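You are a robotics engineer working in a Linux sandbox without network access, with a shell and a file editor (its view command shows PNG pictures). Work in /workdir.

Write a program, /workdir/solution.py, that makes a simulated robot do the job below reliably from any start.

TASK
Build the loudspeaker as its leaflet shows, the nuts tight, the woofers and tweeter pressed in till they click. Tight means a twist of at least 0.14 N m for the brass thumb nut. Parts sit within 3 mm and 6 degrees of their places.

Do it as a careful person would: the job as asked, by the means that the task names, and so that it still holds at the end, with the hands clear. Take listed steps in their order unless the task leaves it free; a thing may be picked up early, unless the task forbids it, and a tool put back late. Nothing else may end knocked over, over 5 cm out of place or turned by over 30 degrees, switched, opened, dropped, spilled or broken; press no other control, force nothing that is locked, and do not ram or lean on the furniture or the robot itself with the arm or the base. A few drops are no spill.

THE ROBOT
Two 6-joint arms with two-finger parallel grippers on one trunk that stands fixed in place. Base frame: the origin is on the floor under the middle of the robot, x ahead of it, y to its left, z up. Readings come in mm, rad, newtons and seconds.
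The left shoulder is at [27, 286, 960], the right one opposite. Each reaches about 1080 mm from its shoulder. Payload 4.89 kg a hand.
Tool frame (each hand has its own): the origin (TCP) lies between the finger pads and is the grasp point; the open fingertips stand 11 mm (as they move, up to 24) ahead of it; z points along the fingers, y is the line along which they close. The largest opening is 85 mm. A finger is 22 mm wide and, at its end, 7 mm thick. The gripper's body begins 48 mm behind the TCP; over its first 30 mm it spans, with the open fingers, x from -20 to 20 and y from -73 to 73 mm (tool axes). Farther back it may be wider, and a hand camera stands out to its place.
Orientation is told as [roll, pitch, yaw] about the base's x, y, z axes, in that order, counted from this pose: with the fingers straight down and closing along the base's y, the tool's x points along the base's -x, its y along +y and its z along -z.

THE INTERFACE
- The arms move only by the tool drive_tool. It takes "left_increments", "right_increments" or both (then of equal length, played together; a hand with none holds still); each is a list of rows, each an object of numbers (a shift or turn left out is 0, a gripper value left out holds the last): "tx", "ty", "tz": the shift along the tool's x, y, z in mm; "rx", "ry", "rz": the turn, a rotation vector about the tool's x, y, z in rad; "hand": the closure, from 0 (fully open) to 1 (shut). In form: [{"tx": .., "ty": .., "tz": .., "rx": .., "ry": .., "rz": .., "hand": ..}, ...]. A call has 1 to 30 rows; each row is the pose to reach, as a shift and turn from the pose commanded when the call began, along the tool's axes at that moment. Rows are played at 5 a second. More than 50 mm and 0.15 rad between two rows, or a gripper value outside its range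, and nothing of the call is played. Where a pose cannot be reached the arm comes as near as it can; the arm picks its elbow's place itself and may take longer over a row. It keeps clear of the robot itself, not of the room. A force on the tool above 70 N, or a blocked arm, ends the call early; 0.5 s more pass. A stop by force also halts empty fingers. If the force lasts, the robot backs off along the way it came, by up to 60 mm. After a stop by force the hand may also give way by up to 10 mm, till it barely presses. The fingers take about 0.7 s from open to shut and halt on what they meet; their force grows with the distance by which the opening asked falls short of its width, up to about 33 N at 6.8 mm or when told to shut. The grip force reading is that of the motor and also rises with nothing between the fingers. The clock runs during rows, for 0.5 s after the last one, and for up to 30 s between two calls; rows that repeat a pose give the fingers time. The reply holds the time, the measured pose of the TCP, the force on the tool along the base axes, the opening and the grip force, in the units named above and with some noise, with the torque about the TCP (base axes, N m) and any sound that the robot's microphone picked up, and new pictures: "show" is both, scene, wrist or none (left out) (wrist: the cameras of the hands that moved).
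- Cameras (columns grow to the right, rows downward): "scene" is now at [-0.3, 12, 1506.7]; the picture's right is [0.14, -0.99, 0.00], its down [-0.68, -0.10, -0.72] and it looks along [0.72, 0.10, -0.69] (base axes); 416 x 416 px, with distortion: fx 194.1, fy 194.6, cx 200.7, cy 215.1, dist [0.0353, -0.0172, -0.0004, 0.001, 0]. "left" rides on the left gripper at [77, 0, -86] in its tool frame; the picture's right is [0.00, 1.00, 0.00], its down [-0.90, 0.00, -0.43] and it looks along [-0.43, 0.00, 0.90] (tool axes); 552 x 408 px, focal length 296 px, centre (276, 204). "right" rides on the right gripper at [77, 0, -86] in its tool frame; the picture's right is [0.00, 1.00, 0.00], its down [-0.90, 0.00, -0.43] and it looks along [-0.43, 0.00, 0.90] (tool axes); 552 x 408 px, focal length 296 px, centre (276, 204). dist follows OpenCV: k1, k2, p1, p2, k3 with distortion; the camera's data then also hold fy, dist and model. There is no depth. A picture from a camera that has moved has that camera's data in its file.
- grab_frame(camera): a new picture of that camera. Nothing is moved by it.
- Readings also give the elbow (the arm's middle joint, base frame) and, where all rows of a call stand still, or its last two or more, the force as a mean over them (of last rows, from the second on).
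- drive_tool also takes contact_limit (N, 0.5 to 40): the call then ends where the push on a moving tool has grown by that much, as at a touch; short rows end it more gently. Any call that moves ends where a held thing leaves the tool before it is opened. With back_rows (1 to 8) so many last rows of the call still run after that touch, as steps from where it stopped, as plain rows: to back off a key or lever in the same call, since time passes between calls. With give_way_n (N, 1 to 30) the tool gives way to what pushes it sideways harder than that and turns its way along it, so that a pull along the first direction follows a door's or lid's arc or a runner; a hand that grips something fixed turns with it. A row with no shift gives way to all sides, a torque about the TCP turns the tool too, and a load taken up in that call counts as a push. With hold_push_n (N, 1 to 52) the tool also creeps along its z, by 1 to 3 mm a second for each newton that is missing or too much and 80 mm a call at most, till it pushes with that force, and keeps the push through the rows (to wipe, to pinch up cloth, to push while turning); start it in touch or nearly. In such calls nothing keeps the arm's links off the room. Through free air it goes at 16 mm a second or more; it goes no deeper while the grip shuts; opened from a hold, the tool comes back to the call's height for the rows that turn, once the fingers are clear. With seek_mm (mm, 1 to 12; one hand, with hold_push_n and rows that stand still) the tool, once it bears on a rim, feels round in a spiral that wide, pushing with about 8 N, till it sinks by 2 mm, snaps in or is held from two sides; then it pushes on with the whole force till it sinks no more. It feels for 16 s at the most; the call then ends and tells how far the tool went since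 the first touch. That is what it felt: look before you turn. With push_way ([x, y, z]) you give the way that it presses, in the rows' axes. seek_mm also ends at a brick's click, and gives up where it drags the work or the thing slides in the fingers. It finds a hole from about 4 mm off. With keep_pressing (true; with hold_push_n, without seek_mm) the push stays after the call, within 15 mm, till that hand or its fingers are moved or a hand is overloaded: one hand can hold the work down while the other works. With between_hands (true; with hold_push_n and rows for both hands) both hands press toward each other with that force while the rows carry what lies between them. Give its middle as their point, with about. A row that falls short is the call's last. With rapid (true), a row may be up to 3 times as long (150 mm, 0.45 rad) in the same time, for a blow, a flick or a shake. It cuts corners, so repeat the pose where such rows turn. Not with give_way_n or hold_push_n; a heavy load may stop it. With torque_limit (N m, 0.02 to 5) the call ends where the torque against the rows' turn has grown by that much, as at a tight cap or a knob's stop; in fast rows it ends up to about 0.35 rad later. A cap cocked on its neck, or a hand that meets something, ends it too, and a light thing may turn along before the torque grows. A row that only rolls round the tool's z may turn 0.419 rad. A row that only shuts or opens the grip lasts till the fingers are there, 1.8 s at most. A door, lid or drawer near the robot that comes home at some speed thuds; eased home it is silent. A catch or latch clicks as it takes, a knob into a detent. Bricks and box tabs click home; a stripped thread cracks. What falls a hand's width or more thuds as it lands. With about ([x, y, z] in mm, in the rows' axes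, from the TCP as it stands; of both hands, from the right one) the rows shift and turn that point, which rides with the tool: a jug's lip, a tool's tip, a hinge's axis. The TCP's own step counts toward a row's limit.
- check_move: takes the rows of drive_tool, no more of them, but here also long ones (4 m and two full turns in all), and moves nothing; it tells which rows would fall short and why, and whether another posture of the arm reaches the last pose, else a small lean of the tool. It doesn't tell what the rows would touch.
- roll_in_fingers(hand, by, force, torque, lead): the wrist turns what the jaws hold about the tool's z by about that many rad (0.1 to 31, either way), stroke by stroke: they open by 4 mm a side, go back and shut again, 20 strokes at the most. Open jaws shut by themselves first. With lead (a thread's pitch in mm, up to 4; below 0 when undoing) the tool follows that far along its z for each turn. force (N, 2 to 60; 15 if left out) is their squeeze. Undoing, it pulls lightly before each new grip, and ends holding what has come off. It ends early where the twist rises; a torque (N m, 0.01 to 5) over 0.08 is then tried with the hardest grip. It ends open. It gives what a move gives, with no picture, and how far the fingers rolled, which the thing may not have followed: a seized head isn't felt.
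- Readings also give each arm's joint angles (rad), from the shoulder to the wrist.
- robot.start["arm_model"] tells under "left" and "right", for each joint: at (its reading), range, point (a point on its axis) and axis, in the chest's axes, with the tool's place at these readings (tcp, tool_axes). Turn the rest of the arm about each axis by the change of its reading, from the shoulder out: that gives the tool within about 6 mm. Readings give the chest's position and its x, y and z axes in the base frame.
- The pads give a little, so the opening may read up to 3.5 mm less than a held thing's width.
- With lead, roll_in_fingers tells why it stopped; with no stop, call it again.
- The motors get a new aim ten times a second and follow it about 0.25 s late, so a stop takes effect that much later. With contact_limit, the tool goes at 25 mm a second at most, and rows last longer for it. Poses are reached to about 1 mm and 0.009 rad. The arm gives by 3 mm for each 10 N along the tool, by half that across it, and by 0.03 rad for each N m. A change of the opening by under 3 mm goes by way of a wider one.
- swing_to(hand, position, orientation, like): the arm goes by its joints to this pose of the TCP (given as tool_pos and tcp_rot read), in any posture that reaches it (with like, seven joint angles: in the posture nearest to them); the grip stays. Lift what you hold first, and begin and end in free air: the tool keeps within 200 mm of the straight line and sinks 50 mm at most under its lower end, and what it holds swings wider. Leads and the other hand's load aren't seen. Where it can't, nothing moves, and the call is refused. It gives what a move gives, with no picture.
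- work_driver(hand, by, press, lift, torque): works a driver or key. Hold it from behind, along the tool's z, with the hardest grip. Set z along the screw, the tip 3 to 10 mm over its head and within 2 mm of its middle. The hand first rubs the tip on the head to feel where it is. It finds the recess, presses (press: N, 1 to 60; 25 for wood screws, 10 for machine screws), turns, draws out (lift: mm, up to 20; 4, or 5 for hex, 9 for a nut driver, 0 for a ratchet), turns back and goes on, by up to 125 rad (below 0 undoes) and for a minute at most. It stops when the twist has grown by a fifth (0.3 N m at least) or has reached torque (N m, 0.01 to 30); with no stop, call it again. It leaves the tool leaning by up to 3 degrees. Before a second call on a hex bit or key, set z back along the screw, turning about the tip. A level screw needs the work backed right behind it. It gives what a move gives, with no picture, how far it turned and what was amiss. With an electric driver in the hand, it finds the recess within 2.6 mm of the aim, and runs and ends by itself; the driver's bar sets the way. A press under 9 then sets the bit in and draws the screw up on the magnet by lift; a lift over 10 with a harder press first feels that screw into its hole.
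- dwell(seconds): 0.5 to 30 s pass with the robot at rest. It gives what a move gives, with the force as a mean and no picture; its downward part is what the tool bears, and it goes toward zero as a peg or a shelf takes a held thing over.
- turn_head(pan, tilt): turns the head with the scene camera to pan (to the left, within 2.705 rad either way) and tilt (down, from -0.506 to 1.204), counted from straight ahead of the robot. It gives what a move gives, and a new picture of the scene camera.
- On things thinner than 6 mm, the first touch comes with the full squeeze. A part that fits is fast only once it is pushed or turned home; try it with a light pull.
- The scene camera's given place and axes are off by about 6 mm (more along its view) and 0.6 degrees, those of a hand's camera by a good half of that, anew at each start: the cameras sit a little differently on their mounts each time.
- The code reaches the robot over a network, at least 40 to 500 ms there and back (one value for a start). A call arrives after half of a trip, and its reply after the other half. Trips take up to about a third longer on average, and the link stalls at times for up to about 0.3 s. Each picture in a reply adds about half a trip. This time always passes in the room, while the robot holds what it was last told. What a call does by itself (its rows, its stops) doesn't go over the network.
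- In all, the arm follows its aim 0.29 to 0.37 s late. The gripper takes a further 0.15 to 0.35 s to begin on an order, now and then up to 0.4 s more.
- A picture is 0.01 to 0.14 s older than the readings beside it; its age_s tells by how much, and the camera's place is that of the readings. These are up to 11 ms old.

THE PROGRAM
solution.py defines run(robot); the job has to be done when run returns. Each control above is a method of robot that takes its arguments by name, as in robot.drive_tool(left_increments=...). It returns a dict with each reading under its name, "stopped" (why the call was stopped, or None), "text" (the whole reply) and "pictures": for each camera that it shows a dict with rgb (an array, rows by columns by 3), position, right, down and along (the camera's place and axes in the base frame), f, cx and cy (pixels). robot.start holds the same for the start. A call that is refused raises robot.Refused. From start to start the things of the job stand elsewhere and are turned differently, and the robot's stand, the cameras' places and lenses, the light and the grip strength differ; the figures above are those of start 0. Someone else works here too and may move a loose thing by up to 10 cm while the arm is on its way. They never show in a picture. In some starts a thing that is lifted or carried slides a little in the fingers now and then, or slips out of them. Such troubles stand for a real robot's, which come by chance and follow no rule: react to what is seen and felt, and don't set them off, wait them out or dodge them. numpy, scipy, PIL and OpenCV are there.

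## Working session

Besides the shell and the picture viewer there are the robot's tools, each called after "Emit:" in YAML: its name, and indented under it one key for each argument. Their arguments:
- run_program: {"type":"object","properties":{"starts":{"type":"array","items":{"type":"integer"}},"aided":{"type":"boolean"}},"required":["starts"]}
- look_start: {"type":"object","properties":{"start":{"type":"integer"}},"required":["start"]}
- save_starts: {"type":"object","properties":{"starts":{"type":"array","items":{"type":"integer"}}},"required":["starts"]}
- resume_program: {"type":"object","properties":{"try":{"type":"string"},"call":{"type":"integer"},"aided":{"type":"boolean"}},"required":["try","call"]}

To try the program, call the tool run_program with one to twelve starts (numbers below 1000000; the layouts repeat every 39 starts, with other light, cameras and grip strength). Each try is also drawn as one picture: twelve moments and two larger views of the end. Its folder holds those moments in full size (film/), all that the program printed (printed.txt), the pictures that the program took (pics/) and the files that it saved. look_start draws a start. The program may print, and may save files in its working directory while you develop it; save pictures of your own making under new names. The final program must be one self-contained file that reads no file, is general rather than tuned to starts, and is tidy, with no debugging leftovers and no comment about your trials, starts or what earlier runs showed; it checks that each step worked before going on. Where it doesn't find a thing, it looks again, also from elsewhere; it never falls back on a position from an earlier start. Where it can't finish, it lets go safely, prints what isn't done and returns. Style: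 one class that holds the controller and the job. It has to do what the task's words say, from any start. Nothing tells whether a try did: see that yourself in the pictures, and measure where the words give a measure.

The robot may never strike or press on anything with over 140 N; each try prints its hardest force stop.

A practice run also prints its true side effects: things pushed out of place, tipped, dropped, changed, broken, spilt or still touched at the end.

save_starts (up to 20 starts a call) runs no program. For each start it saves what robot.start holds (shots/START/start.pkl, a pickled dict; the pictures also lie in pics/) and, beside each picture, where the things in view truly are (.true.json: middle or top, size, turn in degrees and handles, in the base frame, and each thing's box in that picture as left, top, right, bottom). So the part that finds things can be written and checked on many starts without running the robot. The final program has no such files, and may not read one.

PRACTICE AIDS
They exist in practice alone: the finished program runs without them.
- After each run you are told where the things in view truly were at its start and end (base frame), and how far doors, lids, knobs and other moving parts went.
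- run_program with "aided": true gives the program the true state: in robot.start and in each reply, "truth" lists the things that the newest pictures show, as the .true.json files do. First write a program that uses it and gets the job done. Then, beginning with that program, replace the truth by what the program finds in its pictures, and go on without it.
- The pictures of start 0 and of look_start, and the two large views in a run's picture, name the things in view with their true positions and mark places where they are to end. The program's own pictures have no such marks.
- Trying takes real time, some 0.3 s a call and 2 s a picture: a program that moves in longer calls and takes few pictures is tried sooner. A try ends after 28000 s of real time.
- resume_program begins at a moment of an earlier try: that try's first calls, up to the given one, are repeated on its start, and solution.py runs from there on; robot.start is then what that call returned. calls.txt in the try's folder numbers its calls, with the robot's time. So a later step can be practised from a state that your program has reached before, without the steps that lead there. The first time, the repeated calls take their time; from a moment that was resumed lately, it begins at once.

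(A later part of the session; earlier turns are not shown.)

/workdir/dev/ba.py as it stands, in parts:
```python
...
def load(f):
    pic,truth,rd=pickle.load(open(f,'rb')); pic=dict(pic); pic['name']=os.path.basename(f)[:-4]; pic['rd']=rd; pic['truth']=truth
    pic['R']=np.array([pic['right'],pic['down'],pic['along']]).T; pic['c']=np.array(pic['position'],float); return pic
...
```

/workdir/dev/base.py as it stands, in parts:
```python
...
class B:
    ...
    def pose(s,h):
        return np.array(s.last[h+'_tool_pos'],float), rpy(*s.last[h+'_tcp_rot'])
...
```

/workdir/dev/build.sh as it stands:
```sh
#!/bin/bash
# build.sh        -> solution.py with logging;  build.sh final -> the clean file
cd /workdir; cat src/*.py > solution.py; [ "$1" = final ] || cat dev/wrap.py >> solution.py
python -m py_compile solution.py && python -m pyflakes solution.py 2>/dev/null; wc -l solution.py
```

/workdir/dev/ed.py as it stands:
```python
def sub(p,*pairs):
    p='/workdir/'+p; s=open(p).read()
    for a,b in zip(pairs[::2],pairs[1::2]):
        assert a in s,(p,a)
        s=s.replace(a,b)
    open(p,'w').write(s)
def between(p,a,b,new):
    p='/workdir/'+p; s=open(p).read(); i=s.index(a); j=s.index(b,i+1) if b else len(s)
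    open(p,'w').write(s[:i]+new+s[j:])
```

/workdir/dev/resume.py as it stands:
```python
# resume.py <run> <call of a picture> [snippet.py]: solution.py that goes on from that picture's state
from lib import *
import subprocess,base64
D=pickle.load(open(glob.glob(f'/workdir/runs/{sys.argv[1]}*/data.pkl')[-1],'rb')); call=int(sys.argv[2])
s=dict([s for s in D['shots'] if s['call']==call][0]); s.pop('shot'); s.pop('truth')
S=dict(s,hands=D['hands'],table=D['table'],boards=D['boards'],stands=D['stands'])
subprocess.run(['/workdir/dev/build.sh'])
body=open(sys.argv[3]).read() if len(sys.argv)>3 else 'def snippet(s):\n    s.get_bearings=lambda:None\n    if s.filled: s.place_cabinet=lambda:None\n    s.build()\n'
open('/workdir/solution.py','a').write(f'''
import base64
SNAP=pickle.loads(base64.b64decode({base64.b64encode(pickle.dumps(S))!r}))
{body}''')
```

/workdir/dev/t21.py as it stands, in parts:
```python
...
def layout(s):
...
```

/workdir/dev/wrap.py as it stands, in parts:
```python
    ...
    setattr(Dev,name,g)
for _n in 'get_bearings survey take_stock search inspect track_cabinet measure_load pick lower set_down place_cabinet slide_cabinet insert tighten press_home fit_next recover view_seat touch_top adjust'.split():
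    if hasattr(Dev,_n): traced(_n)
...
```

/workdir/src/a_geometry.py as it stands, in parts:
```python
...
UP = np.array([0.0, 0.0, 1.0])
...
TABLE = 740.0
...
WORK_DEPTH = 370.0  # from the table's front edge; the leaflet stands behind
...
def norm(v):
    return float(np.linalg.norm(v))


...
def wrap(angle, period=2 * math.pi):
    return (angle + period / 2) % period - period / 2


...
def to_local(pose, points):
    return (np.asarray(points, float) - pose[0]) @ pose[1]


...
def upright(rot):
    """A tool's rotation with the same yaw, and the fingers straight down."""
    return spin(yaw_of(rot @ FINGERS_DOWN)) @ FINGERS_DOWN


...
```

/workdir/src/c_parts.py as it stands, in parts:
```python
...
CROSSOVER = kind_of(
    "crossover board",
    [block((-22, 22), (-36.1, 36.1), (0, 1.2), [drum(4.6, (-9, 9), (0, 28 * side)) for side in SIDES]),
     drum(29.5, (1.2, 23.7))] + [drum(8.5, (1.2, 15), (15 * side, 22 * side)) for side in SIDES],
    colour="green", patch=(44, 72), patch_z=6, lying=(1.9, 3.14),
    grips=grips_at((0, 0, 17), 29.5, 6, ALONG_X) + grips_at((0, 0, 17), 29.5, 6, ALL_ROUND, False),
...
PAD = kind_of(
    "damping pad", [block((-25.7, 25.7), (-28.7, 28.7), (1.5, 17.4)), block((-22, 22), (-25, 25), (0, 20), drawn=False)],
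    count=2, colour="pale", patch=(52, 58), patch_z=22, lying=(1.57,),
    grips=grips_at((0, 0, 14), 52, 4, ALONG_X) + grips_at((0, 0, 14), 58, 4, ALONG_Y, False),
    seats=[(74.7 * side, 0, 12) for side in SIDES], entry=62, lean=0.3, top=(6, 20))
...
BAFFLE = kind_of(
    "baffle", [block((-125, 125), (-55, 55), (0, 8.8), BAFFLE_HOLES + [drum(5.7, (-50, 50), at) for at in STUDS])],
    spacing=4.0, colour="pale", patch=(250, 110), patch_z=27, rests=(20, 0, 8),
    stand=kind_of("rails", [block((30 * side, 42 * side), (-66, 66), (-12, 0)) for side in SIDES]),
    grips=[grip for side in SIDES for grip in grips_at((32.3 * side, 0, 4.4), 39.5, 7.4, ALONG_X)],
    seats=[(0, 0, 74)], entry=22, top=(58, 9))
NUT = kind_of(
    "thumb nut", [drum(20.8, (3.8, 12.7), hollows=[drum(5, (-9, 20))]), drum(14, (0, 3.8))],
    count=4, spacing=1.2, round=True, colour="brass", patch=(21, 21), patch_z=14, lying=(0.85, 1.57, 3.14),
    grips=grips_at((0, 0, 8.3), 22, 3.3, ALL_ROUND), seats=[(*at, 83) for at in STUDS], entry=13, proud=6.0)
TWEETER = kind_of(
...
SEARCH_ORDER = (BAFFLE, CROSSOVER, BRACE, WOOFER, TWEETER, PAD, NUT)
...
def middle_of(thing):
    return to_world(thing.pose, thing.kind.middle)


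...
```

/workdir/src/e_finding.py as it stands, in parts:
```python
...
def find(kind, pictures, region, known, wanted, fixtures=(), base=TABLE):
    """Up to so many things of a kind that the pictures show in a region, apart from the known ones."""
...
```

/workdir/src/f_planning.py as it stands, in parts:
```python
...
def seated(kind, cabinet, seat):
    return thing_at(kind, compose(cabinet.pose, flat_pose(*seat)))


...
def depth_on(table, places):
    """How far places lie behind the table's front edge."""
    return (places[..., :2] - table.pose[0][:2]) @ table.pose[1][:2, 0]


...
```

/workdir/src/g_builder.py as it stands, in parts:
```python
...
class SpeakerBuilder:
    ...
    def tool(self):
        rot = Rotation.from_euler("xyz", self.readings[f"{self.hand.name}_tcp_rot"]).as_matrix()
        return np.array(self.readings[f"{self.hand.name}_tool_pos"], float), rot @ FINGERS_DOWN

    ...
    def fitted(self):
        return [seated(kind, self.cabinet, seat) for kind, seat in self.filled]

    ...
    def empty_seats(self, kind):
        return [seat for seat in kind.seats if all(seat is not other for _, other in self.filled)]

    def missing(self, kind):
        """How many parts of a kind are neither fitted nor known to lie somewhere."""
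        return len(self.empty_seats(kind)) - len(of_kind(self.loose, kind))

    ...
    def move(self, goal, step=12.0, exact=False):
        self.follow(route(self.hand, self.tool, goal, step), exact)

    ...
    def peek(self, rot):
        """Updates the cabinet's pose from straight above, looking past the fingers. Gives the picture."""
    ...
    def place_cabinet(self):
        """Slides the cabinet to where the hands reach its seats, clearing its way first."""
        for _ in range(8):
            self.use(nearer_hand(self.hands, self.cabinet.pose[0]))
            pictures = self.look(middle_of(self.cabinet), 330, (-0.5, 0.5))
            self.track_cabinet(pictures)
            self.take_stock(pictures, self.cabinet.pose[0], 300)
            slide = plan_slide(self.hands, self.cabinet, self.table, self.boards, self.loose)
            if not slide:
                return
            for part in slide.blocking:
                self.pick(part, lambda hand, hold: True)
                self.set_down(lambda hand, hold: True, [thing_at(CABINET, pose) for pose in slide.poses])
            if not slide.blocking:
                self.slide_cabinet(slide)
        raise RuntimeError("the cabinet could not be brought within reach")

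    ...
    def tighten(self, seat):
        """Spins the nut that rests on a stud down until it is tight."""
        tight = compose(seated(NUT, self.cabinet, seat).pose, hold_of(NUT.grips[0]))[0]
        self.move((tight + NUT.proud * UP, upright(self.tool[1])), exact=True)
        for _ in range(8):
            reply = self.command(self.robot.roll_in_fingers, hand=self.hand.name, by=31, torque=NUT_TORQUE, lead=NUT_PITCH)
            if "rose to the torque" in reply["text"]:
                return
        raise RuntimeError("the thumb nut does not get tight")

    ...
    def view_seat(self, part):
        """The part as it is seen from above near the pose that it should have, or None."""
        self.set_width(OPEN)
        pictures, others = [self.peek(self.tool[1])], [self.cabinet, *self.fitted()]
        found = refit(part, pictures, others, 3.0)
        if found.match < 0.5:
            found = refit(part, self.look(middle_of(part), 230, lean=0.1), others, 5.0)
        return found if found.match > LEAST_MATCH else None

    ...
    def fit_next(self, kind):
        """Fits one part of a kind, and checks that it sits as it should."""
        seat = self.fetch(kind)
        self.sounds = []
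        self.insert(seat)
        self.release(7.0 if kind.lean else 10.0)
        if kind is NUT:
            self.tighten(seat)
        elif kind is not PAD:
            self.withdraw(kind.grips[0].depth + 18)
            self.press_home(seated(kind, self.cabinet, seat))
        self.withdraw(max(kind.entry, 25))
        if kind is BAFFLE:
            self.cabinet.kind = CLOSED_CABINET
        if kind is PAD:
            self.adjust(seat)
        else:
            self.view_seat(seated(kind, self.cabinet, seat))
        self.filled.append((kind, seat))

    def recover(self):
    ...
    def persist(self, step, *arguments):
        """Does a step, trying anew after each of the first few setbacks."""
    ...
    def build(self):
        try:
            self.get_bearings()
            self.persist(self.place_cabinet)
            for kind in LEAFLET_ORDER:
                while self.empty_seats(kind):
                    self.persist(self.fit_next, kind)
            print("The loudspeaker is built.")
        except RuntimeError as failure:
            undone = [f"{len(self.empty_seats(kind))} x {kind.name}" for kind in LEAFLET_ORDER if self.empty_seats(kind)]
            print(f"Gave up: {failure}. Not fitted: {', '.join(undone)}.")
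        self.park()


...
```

```bash
cd /workdir; grep -v "  fit \|track_cabinet" runs/021_start60/log.txt | cut -c1-200
```

```text
#178 t372 fit_next damping pad
  #178 t372 search damping pad
    #178 t372 survey 0
  #200 t409 pick dampi[ 976.8 -257.3  750. ] y1.0 T0.0 m0.46 
      #204 take_stock -> missing damping pad1 (2.5s)
      #204 !! inspect: the damping pad is not where it was
    #204 !! pick: the damping pad is not where it was
  #204 !! fit_next: the damping pad is not where it was
#204 t424 recover
#209 t437 fit_next damping pad
  #209 t437 pick dampi[1015.1 -219.9  772.7] y-179.7 T118.7 m0.46 
      #223 !! inspect: the damping pad is not where it was
    #223 !! pick: the damping pad is not where it was
  #223 !! fit_next: the damping pad is not where it was
#223 t476 recover
#228 t489 fit_next damping pad
  #228 t489 pick dampi[984.4 -18.3 770.3] y-175.9 T91.2 m0.43 
    #237 inspect -> dampi[ 983.2 -143.3  766. ] y2.0 T9.2 m0.46 ERR[ 206.2 -137.3    4. ] y43.0 T0 (4.6s)
    #242 !! pick: the fingers met something on their way to the damping pad
  #242 !! fit_next: the fingers met something on their way to the damping pad
#242 t527 recover
#249 t539 fit_next damping pad
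  #249 t539 pick dampi[ 982.7 -143.7  764.2] y3.2 T13.3 m0.46 
      #264 !! inspect: the damping pad is not where it was
    #264 !! pick: the damping pad is not where it was
  #264 !! fit_next: the damping pad is not where it was
#264 t584 recover
#269 t596 fit_next damping pad
  #269 t596 pick dampi[979.5  23.1 771.9] y9.1 T97.5 m0.51 
    #274 inspect -> dampi[980.4  -2.4 758.7] y-176.8 T9.9 m0.45 ERR[203.4   3.6  -3.3] y44.2 T0 (2.5s)
    #293 inspect -> dampi[ 986.8 -144.2  762.2] y1.3 T9.8 m0.43 ERR[ 209.8 -138.2    0.2] y42.3 T0 (7.7s)
    #298 !! pick: the fingers met something on their way to the damping pad
  #298 !! fit_next: the fingers met something on their way to the damping pad
#298 t676 recover
#305 t689 fit_next damping pad
  #305 t689 pick dampi[ 987.2 -144.7  761.2] y1.1 T13.1 m0.43 
      #320 !! inspect: the damping pad is not where it was
    #320 !! pick: the damping pad is not where it was
  #320 !! fit_next: the damping pad is not where it was
END calls 321 t 741.4 real 382 cpu 51
```

```bash
cd /workdir/dev; cat > t28.py <<'E'
from t21 import *
L=[];M=[]
for s in range(39):
    cab,table,B,parts=layout(s)
    for t in json.load(open(f'/workdir/shots/{s}/pics/000_scene.true.json'))['things']:
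        if 'leaflet' in t['name']: L.append((*to_local(table.pose,t['centre']).round(),*t['size'],t['yaw']))
    M+=[(*to_local(table.pose,p.c).round()[:2],p.kind.name[:3]) for p in parts]
print(sorted(set(tuple(map(int,l)) for l in L)))
M.sort(key=lambda m:-m[0]); print([(int(a),int(b),c) for a,b,c in M[:14]]); print(min(m[0] for m in M),min(m[1] for m in M),max(m[1] for m in M))
E
python t28.py
```

```text
[]
[(455, -333, 'thu'), (413, -237, 'thu'), (382, -99, 'twe'), (379, 276, 'dam'), (378, -229, 'thu'), (377, -242, 'thu'), (376, 361, 'dam'), (370, -304, 'cro'), (366, -214, 'thu'), (365, -126, 'thu'), (363, -236, 'thu'), (362, -324, 'cro'), (360, -297, 'cro'), (358, -96, 'thu')]
4.0 -547.0 487.0
```

View /workdir/runs/021_start60/film.png

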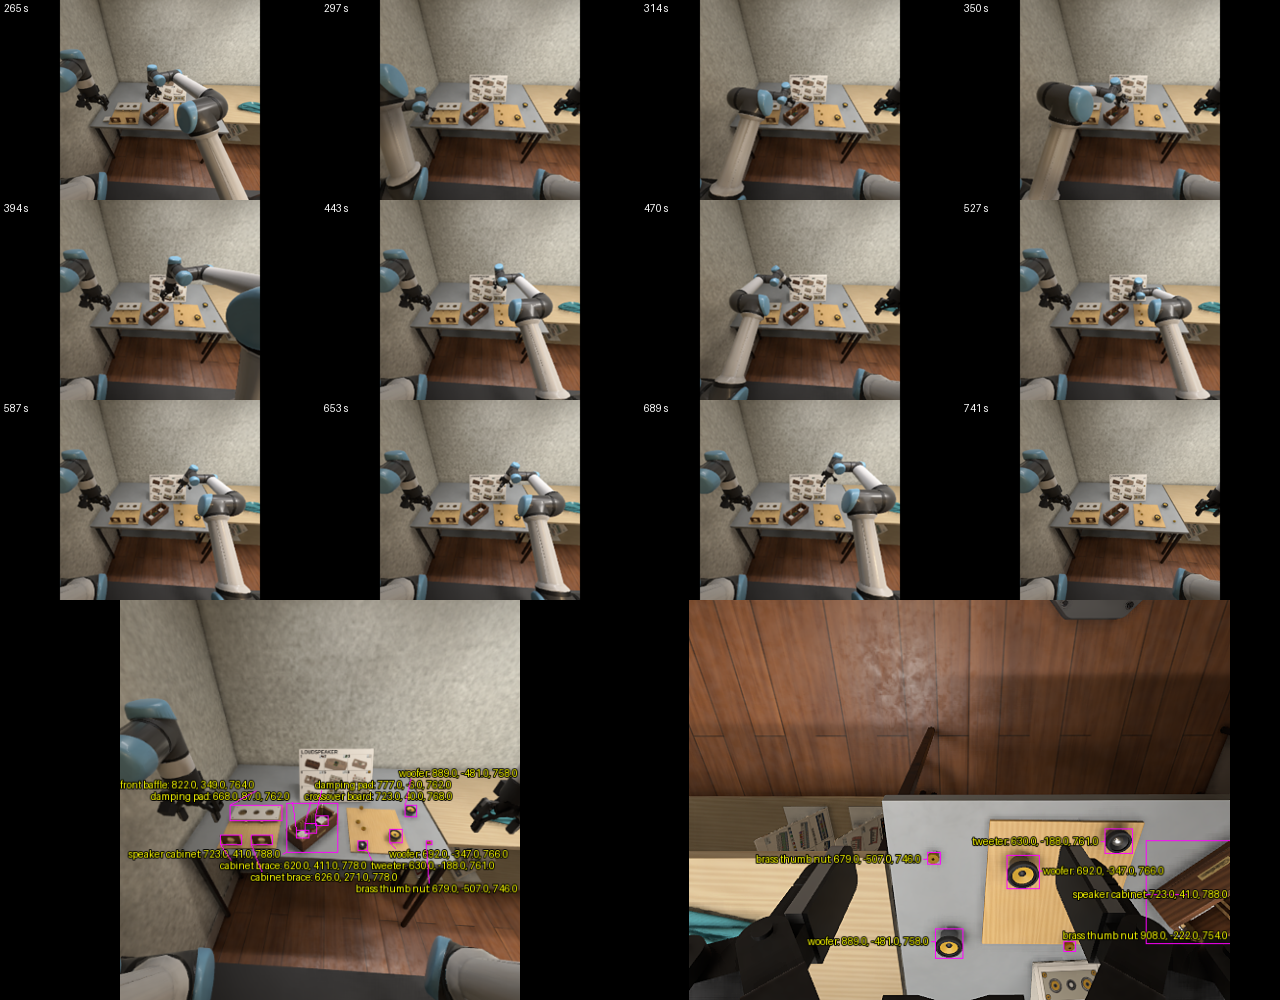

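```bash
cd /workdir/dev; cat > t28.py <<'E'
from t21 import *
for s in S:
    cab,table,B,parts=layout(s%39)
    L=[t for p in get(s) for t in p['truth'] if 'leaflet' in t['name']]
    if L: t=L[0]; print(s,table.pose[0],to_local(table.pose,t['centre']).round(),t['size'],t['yaw'],t['tilt'],t.get('foot_top_z'))
E
python t28.py
```

```text
39 [616. 171. 740.] [568.  23. 133.] [420.0, 193.0, 265.0] -82.0 0 [740.0, 1005.0]
40 [616.  71. 740.] [524. -89. 133.] [420.0, 193.0, 265.0] -91.0 0 [740.0, 1005.0]
42 [491. 380. 740.] [523.  12. 133.] [420.0, 193.0, 265.0] -41.0 0 [740.0, 1005.0]
43 [616.  71. 740.] [508.  20. 133.] [420.0, 193.0, 265.0] -90.0 0 [740.0, 1005.0]
45 [616. -29. 740.] [512. 100. 133.] [420.0, 193.0, 265.0] -88.0 0 [740.0, 1005.0]
49 [666.  21. 740.] [507. -22. 133.] [420.0, 193.0, 265.0] -95.0 0 [740.0, 1005.0]
55 [566. -29. 740.] [527. -56. 133.] [420.0, 193.0, 265.0] -89.0 0 [740.0, 1005.0]
65 [566. 121. 740.] [526.  69. 133.] [420.0, 193.0, 265.0] -84.0 0 [740.0, 1005.0]
69 [566. 121. 740.] [510.  95. 133.] [420.0, 193.0, 265.0] -94.0 0 [740.0, 1005.0]
72 [566.  71. 740.] [520.  14. 133.] [420.0, 193.0, 265.0] -94.0 0 [740.0, 1005.0]
73 [616.  71. 740.] [520.  21. 133.] [420.0, 193.0, 265.0] -83.0 0 [740.0, 1005.0]
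77 [566. 121. 740.] [526. -14. 133.] [420.0, 193.0, 265.0] -81.0 0 [740.0, 1005.0]
```

```bash
cd /workdir/dev; python - <<'E'
from ed import *
G='src/g_builder.py'
between(G,'        for kind in SEARCH_ORDER:\n            self.loose += find(kind, pictures, around','    def search','''        for kind in filter(self.missing, SEARCH_ORDER):
            wanted = self.missing(kind)
            found = find(kind, pictures, around, [self.cabinet, *self.loose], wanted, self.boards + self.stands)
            found = [part for part in found if part.match > 0.62 or depth_on(self.table, middle_of(part)) < WORK_DEPTH + 15]
            for level in levels if sum(part.match > 0.68 for part in found) < wanted else ():
                found += find(kind, pictures, within, self.fitted() + self.loose, wanted, [self.cabinet], TABLE + level)
            self.loose += distinct(found)[:wanted]

''')
between('src/e_finding.py','    found.sort(key','def find_table','''    return distinct(found)[:wanted]


def distinct(things):
    """The things, best seen first, but for those that lie where a better one does."""
    things = sorted(things, key=lambda thing: -thing.match)
    return [thing for index, thing in enumerate(things)
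            if all(norm(middle_of(thing) - middle_of(other)) > thing.kind.radius for other in things[:index])]


''')
E
python resume.py 017_start60 179
```

```text
1688 solution.py
```

Emit:
resume_program:
  try: "017_start60"
  call: 179
  aided: true

```text
start 60: the program ran to its end; ended at 1623 s after 309 calls; force stops 0; side effects: none; picture: runs/022_start60/film.png
truly, at the start (base frame, mm): speaker cabinet middle [723.0, 41.0, 788.0], turned -41.0 degrees; cabinet brace middle [620.0, 411.0, 778.0], turned 2.0 degrees; cabinet brace middle [626.0, 271.0, 778.0], turned 2.0 degrees; crossover board middle [816.0, -290.0, 760.0], turned 46.0 degrees; damping pad middle [644.0, 505.0, 754.0], turned -179.0 degrees; damping pad middle [680.0, 283.0, 758.0], turned 116.0 degrees; front baffle middle [822.0, 349.0, 764.0], turned -88.0 degrees; woofer middle [692.0, -347.0, 766.0], turned -51.0 degrees; woofer middle [889.0, -481.0, 758.0], turned -38.0 degrees; tweeter middle [630.0, -188.0, 761.0], turned 95.0 degrees; brass thumb nut middle [679.0, -507.0, 746.0], turned 99.0 degrees; brass thumb nut middle [745.0, -213.0, 754.0], turned -103.0 degrees; brass thumb nut middle [793.0, -190.0, 754.0], turned -163.0 degrees; brass thumb nut middle [908.0, -222.0, 754.0], turned 141.0 degrees; speaker panel board middle [752.0, 346.0, 750.0], turned -88.0 degrees; speaker parts board middle [758.0, -273.0, 744.0], turned -91.0 degrees
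truly, at the end (base frame, mm): speaker cabinet middle [722.0, 37.0, 788.0], turned -40.0 degrees; crossover board middle [722.0, 37.0, 768.0], turned 140.0 degrees; damping pad middle [777.0, -10.0, 762.0], turned 139.0 degrees; damping pad middle [667.0, 84.0, 762.0], turned 138.0 degrees; front baffle middle [722.0, 37.0, 819.0], turned -40.0 degrees; woofer middle [777.0, -10.0, 815.0], turned -77.0 degrees; woofer middle [667.0, 83.0, 815.0], turned -52.0 degrees; tweeter middle [722.0, 37.0, 820.0], turned 102.0 degrees; brass thumb nut middle [780.0, -68.0, 830.0], turned 171.0 degrees; brass thumb nut middle [609.0, 78.0, 830.0], turned 113.0 degrees
The loudspeaker is built.
```

```bash
cd /workdir; grep -v "  fit \|track_cabinet" runs/022_start60/log.txt | cut -c1-260
```

```text
#180 t377 fit_next brace
  #180 t377 pick brace[625.4 270.8 778. ] y2.4 T0.0 m0.00 
    #184 inspect -> brace[625.3 270.5 777.9] y2.5 T0.0 m0.88 ERR[-0.7 -0.5 -0.1] y0.5 T0 (0.5s)
  #194 pick -> True right w5.9 [625.1 269.4 832.5] y92 T0 (0.8s)
  #194 t406 insert (36, 0, 12)
    #198 measure_load -> brace[695.6  66.5 862.2] y-40.4 T0.2 m0.00 ERR[-0.4 -0.5  0.2] y-0.4 T0 (0.2s)
    #202 lower -> True stops [63.1 55.2  0.2] end [0.6 0.8 0.2] (0.0s)
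  #204 t429 press_home brace[695.8  63.7 782. ] y139.5 T0.0 m0.00
    #208 touch_top -> proud -0.1 (0.0s)
  #212 view_seat -> brace m0.73 off[ 0.4  4.6 -0. ] y0.1 vs truth ERR[ 1.  -0.4 -0. ] y-0.5 T0 (0.1s)
#212 t442 fit_next brace
  #212 t442 pick brace[619.5 410.6 777.9] y2.4 T0.0 m0.00 
    #218 inspect -> brace[619.4 410.8 777.9] y2.5 T0.0 m0.82 ERR[ 0.4 -0.2 -0.1] y0.5 T0 (0.5s)
  #225 pick -> True left w5.9 [618.5 412.7 831.6] y92 T0 (0.7s)
  #225 t470 insert (-36, 0, 12)
    #229 measure_load -> brace[751.9  17.3 864.3] y-40.5 T0.1 m0.00 ERR[-0.1  0.3  0.3] y-0.5 T0 (0.1s)
    #232 lower -> True stops [52.5 -0.2] end [ 0.3 -0.9 -0.2] (0.0s)
  #234 t492 press_home brace[750.5  16.5 782. ] y139.7 T0.0 m0.00
    #237 touch_top -> proud -0.3 (0.0s)
  #241 view_seat -> brace m0.65 off[-0.5 -0.5  0. ] y0.0 vs truth ERR[-0.7  0.2 -0. ] y-0.4 T0 (0.1s)
#241 t504 fit_next baffle
  #241 t504 pick baffl[822.  349.2 764.4] y92.4 T0.0 m0.00 
    #245 inspect -> baffl[822.1 349.3 764.4] y92.5 T0.0 m0.79 ERR[0.1 0.3 0.4] y0.5 T0 (0.7s)
  #253 pick -> True left w38.4 [824.6 314.6 805.8] y3 T0 (0.9s)
  #253 t529 insert (0, 0, 74)
    #257 measure_load -> baffl[723.2  41.2 857.2] y139.7 T0.4 m0.00 ERR[-0.8  0.2  0.2] y-0.3 T0 (0.2s)
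    #266 lower -> True stops [22.1 21.7 22.9 19.1 22.4 22.1 17.8  0.9] end [-0.1  1.6  0.9] (0.0s)
  #268 t560 press_home baffl[722.3  40.1 818.4] y139.8 T0.0 m0.00
    #271 touch_top -> proud 1.0 (0.0s)
  #275 view_seat -> baffl m0.74 off[-0.1 -0.   0. ] y-0.0 vs truth ERR[-0.   0.1 -0.6] y-0.4 T0 (0.2s)
#275 t571 fit_next thumb nut
  #275 t571 pick thumb[ 792.5 -190.2  754.3] y0.5 T0.0 m0.00 
    #281 inspect -> thumb[ 792.9 -190.3  754.3] y-0.0 T0.0 m0.75 ERR[-0.1 -0.3  0.3] y-0.0 T0 (0.6s)
  #289 pick -> True right w21.1 [ 792.7 -190.8  802.5] y-0 T0 (1.1s)
  #289 t601 insert (-112.5, 42.5, 83)
    #293 measure_load -> thumb[780.2 -66.8 860.2] y4.6 T0.2 m0.00 ERR[0.2 0.2 0.2] y-0.0 T0 (0.1s)
    #301 lower -> True stops [11.9 11.9 12.9 12.2 11.8 12.8  5.8] end [-0.1 -0.6  5.8] (0.0s)
  #302 t628 tighten (-112.5, 42.5, 83)
     #304 ROLL [780.2, -66.7, 857.4] fingers rolled: 18.151 strokes: 7
     #305 ROLL [780.3, -68.0, 856.6] fingers rolled: 15.708 strokes: 6
     #306 STOP the twist at the wrist rose to the torque asked for  [780.1, -68.4, 856.6] [-0.2, 0.0, 0.1] w 32.2
     #306 ROLL [780.1, -68.4, 856.6] fingers rolled: 3.962 strokes: 4 stopped: the twist at the wrist rose to the torque asked for
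  #310 view_seat -> thumb m0.69 off[-0.6 -0.8 -0. ] y0.2 vs truth ERR[-0.6 -0.7 -0.6] y-0.0 T0 (0.1s)
#310 t800 fit_next thumb nut
  #310 t800 pick thumb[ 745.2 -212.6  754.3] y0.3 T0.0 m0.00 
    #314 inspect -> thumb[ 745.4 -212.9  754.4] y0.0 T0.0 m0.77 ERR[0.4 0.1 0.4] y-0.0 T0 (0.4s)
  #321 pick -> True right w21.2 [ 744.9 -211.7  805.1] y-0 T0 (0.7s)
  #321 t823 insert (-112.5, -42.5, 83)
    #325 measure_load -> thumb[837.4  -3.9 859. ] y4.6 T0.3 m0.00 ERR[0.4 0.1 0. ] y-0.0 T0 (0.1s)
    #330 lower -> True stops [12.3 12.8 12.   5.7] end [-0.1 -0.5  5.7] (0.0s)
  #331 t844 tighten (-112.5, -42.5, 83)
     #333 ROLL [834.9, -3.4, 856.4] fingers rolled: 18.151 strokes: 7
     #334 ROLL [836.1, -2.9, 855.1] fingers rolled: 15.708 strokes: 6
     #335 STOP the twist at the wrist rose to the torque asked for  [835.5, -3.2, 855.1] [0.2, 0.8, 0.3] w 32.4
     #335 ROLL [835.5, -3.2, 855.1] fingers rolled: 3.962 strokes: 4 stopped: the twist at the wrist rose to the torque asked for
  #339 view_seat -> thumb m0.67 off[-0.4 -1.   0. ] y-0.0 vs truth ERR[ 0.1 -1.3 -0.6] y-0.0 T0 (0.1s)
#339 t1014 fit_next thumb nut
  #339 t1014 pick thumb[ 907.7 -221.8  754.3] y0.0 T0.0 m0.00 
    #343 inspect -> thumb[ 908.2 -221.9  754.3] y-0.0 T0.0 m0.77 ERR[0.2 0.1 0.3] y0.0 T0 (0.3s)
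  #352 pick -> True right w21.2 [ 907.3 -222.7  802.7] y0 T0 (0.6s)
  #352 t1039 insert (112.5, 42.5, 83)
    #356 measure_load -> thumb[610.6  75.3 857.6] y4.1 T0.6 m0.00 ERR[-0.4  0.3 -0.4] y0.0 T1 (0.1s)
    #359 lower -> True stops [12.5  5.6] end [ 0.2 -0.3  5.6] (0.0s)
  #360 t1056 tighten (112.5, 42.5, 83)
     #364 ROLL [608.8, 78.5, 856.3] fingers rolled: 17.802 strokes: 7
     #365 ROLL [608.7, 78.9, 854.1] fingers rolled: 15.708 strokes: 6
     #366 STOP the twist at the wrist rose to the torque asked for  [609.0, 78.8, 853.9] [0.5, -0.2, -1.2] w 32.4
     #366 ROLL [609.0, 78.8, 853.9] fingers rolled: 4.416 strokes: 4 stopped: the twist at the wrist rose to the torque asked for
  #374 view_seat -> thumb m0.79 off[ 0.3 -0.6 -0. ] y-0.1 vs truth ERR[-0.5 -0.3 -0.6] y0.0 T0 (0.2s)
#374 t1237 fit_next thumb nut
  #374 t1237 pick thumb[ 679.  -506.8  746.3] y-0.1 T0.0 m0.00 
    #378 inspect -> thumb[ 679.  -506.7  746.3] y0.0 T0.0 m0.82 ERR[0.  0.3 0.3] y0.0 T0 (0.3s)
  #385 pick -> True right w22.5 [ 678.1 -506.3  795.5] y-15 T0 (0.7s)
  #385 t1261 insert (112.5, -42.5, 83)
    #389 measure_load -> thumb[662.8 142.7 856.7] y19.4 T0.0 m0.00 ERR[-0.2 -0.3 -0.3] y0.0 T0 (0.1s)
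    #393 lower -> True stops [13.1 12.9  5.9] end [ 0.4 -0.4  5.9] (0.0s)
  #394 t1282 tighten (112.5, -42.5, 83)
     #397 ROLL [663.3, 142.4, 857.6] fingers rolled: 17.802 strokes: 7
     #398 ROLL [663.5, 142.7, 855.7] fingers rolled: 15.708 strokes: 6
     #399 STOP the twist at the wrist rose to the torque asked for  [663.6, 142.8, 856.2] [0.5, -0.1, 0.0] w 32.4
     #399 ROLL [663.6, 142.8, 856.2] fingers rolled: 4.416 strokes: 4 stopped: the twist at the wrist rose to the torque asked for
  #403 view_seat -> thumb m0.60 off[ 0.6 -0.9 -0. ] y-0.2 vs truth ERR[-0.4 -1.  -0.6] y0.0 T0 (0.1s)
#403 t1454 fit_next tweeter
  #403 t1454 pick tweet[ 629.4 -188.1  761.3] y-0.0 T0.0 m0.00 
    #407 inspect -> tweet[ 629.4 -188.   761.3] y-0.0 T0.0 m0.66 ERR[-0.6  0.   0.3] y0.0 T0 (0.9s)
  #414 pick -> True right w41.5 [ 631.1 -187.9  815.4] y15 T0 (1.4s)
  #414 t1477 insert (0, 0, 66.8)
    #418 measure_load -> tweet[719.   34.5 856.2] y4.4 T0.3 m0.00 ERR[ 0.  -0.5  0.2] y0.0 T0 (0.2s)
    #421 lower -> True stops [10.8  7. ] end [-0.4 -1.2  7. ] (0.0s)
  #423 t1494 press_home tweet[721.8  36.6 820.1] y139.5 T0.0 m0.00
       #427 STOP stopped in row 12 (right hand): the force on the tool changed by as much as was asked; the commanded pose now  ['snap'] [720.5, 36.0, 857.2] [0.5, 0.5, 0.8] w 30.4
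    #427 touch_top -> proud 0.6 (0.0s)
  #431 view_seat -> tweet m0.63 off[0.2 0.2 0. ] y0.0 vs truth ERR[-0.2 -0.4  0.1] y0.0 T0 (0.1s)
#431 t1507 fit_next woofer
  #431 t1507 pick woofe[ 692.2 -347.   766.2] y-0.1 T0.0 m0.00 
    #435 inspect -> woofe[ 692.4 -347.2  766.2] y0.0 T0.0 m0.74 ERR[ 0.4 -0.2  0.2] y0.0 T0 (0.4s)
  #442 pick -> True right w55.9 [ 692.4 -349.1  823.7] y0 T0 (0.8s)
  #442 t1530 insert (-72, 0, 57)
    #446 measure_load -> woofe[775.5 -10.5 860.8] y-25.4 T0.4 m0.00 ERR[-0.5 -0.5 -0.2] y0.0 T0 (0.3s)
    #449 lower -> True stops [0.2] end [0.3 0.1 0.2] (0.0s)
  #451 t1549 press_home woofe[776.2 -10.1 815.2] y139.5 T0.0 m0.00
       #454 STOP stopped in row 9 (right hand): the force on the tool changed by as much as was asked; the commanded pose now l ['snap'] [778.6, -8.6, 855.9] [0.4, -0.1, -0.5] w 44.0
    #454 touch_top -> proud 0.8 (0.0s)
  #458 view_seat -> woofe m0.76 off[ 0.7  0.  -0. ] y-0.0 vs truth ERR[-0.5 -0.1  0.2] y0.0 T0 (0.1s)
#458 t1560 fit_next woofer
  #458 t1560 pick woofe[ 888.6 -480.7  758.2] y-0.0 T0.0 m0.00 
    #462 inspect -> woofe[ 888.7 -480.8  758.2] y-0.0 T0.0 m0.74 ERR[-0.3  0.2  0.2] y0.0 T0 (0.3s)
  #469 pick -> True right w55.7 [ 888.1 -479.9  815.4] y-15 T0 (0.7s)
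  #469 t1584 insert (72, 0, 57)
    #473 measure_load -> woofe[666.1  83.3 855.4] y-10.6 T0.7 m0.00 ERR[ 0.1  0.3 -0.6] y0.0 T0 (0.2s)
    #476 lower -> True stops [-0.2] end [-0.3 -0.5 -0.2] (0.0s)
  #478 t1604 press_home woofe[666.7  83.5 815.2] y139.4 T0.0 m0.00
       #482 STOP stopped in row 10 (right hand): the force on the tool changed by as much as was asked; the commanded pose now  ['snap'] [666.2, 83.3, 855.7] [0.1, 0.7, 0.2] w 43.9
    #482 touch_top -> proud 0.6 (0.0s)
  #486 view_seat -> woofe m0.68 off[ 0.3  0.2 -0. ] y-0.1 vs truth ERR[0.2 0.2 0.2] y0.0 T0 (0.1s)
END calls 488 t 1623.2 real 1433 cpu 14
```

```bash
cd /workdir/dev; python - <<'E'
from ed import *
G='src/g_builder.py'
between(G,'        self.move((tight + NUT.proud','            reply = self.command','''        for _ in range(8):
            self.move((tight + 2 * UP, upright(self.tool[1])), 3.0, exact=True)
''')
sub(G,'''            self.tighten(seat)
        elif kind is not PAD:
''','''            self.tighten(seat)
        if kind is not PAD:
''','''        else:
            self.view_seat(seated(kind, self.cabinet, seat))
''','''        if kind is CROSSOVER:
            found = self.view_seat(seated(kind, self.cabinet, seat))
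            if not found or norm(found.pose[0] - seated(kind, self.cabinet, seat).pose[0]) > 3:
                raise RuntimeError("the crossover board does not sit on its pins")
''','''                while self.empty_seats(kind):
                    self.persist(self.fit_next, kind)
''','''                for seat in PAD.seats if kind is BAFFLE else ():
                    self.persist(self.adjust, seat)
                while self.empty_seats(kind):
                    self.persist(self.fit_next, kind)
''','''        pictures, others = [self.peek(self.tool[1])], [self.cabinet, *self.fitted()]
''','''        pictures = [self.peek(self.tool[1])]
        others = [self.cabinet] + [other for other in self.fitted() if norm(other.pose[0] - part.pose[0]) > 20]
''')
sub('src/c_parts.py','entry=13, proud=6.0)','entry=13, proud=6.0,\n    top=(10, 12.7))')
sub('dev/wrap.py',"fit_next recover view_seat","fit_next recover set_down_x view_seat")
E
./build.sh
```

```text
1694 solution.py
```

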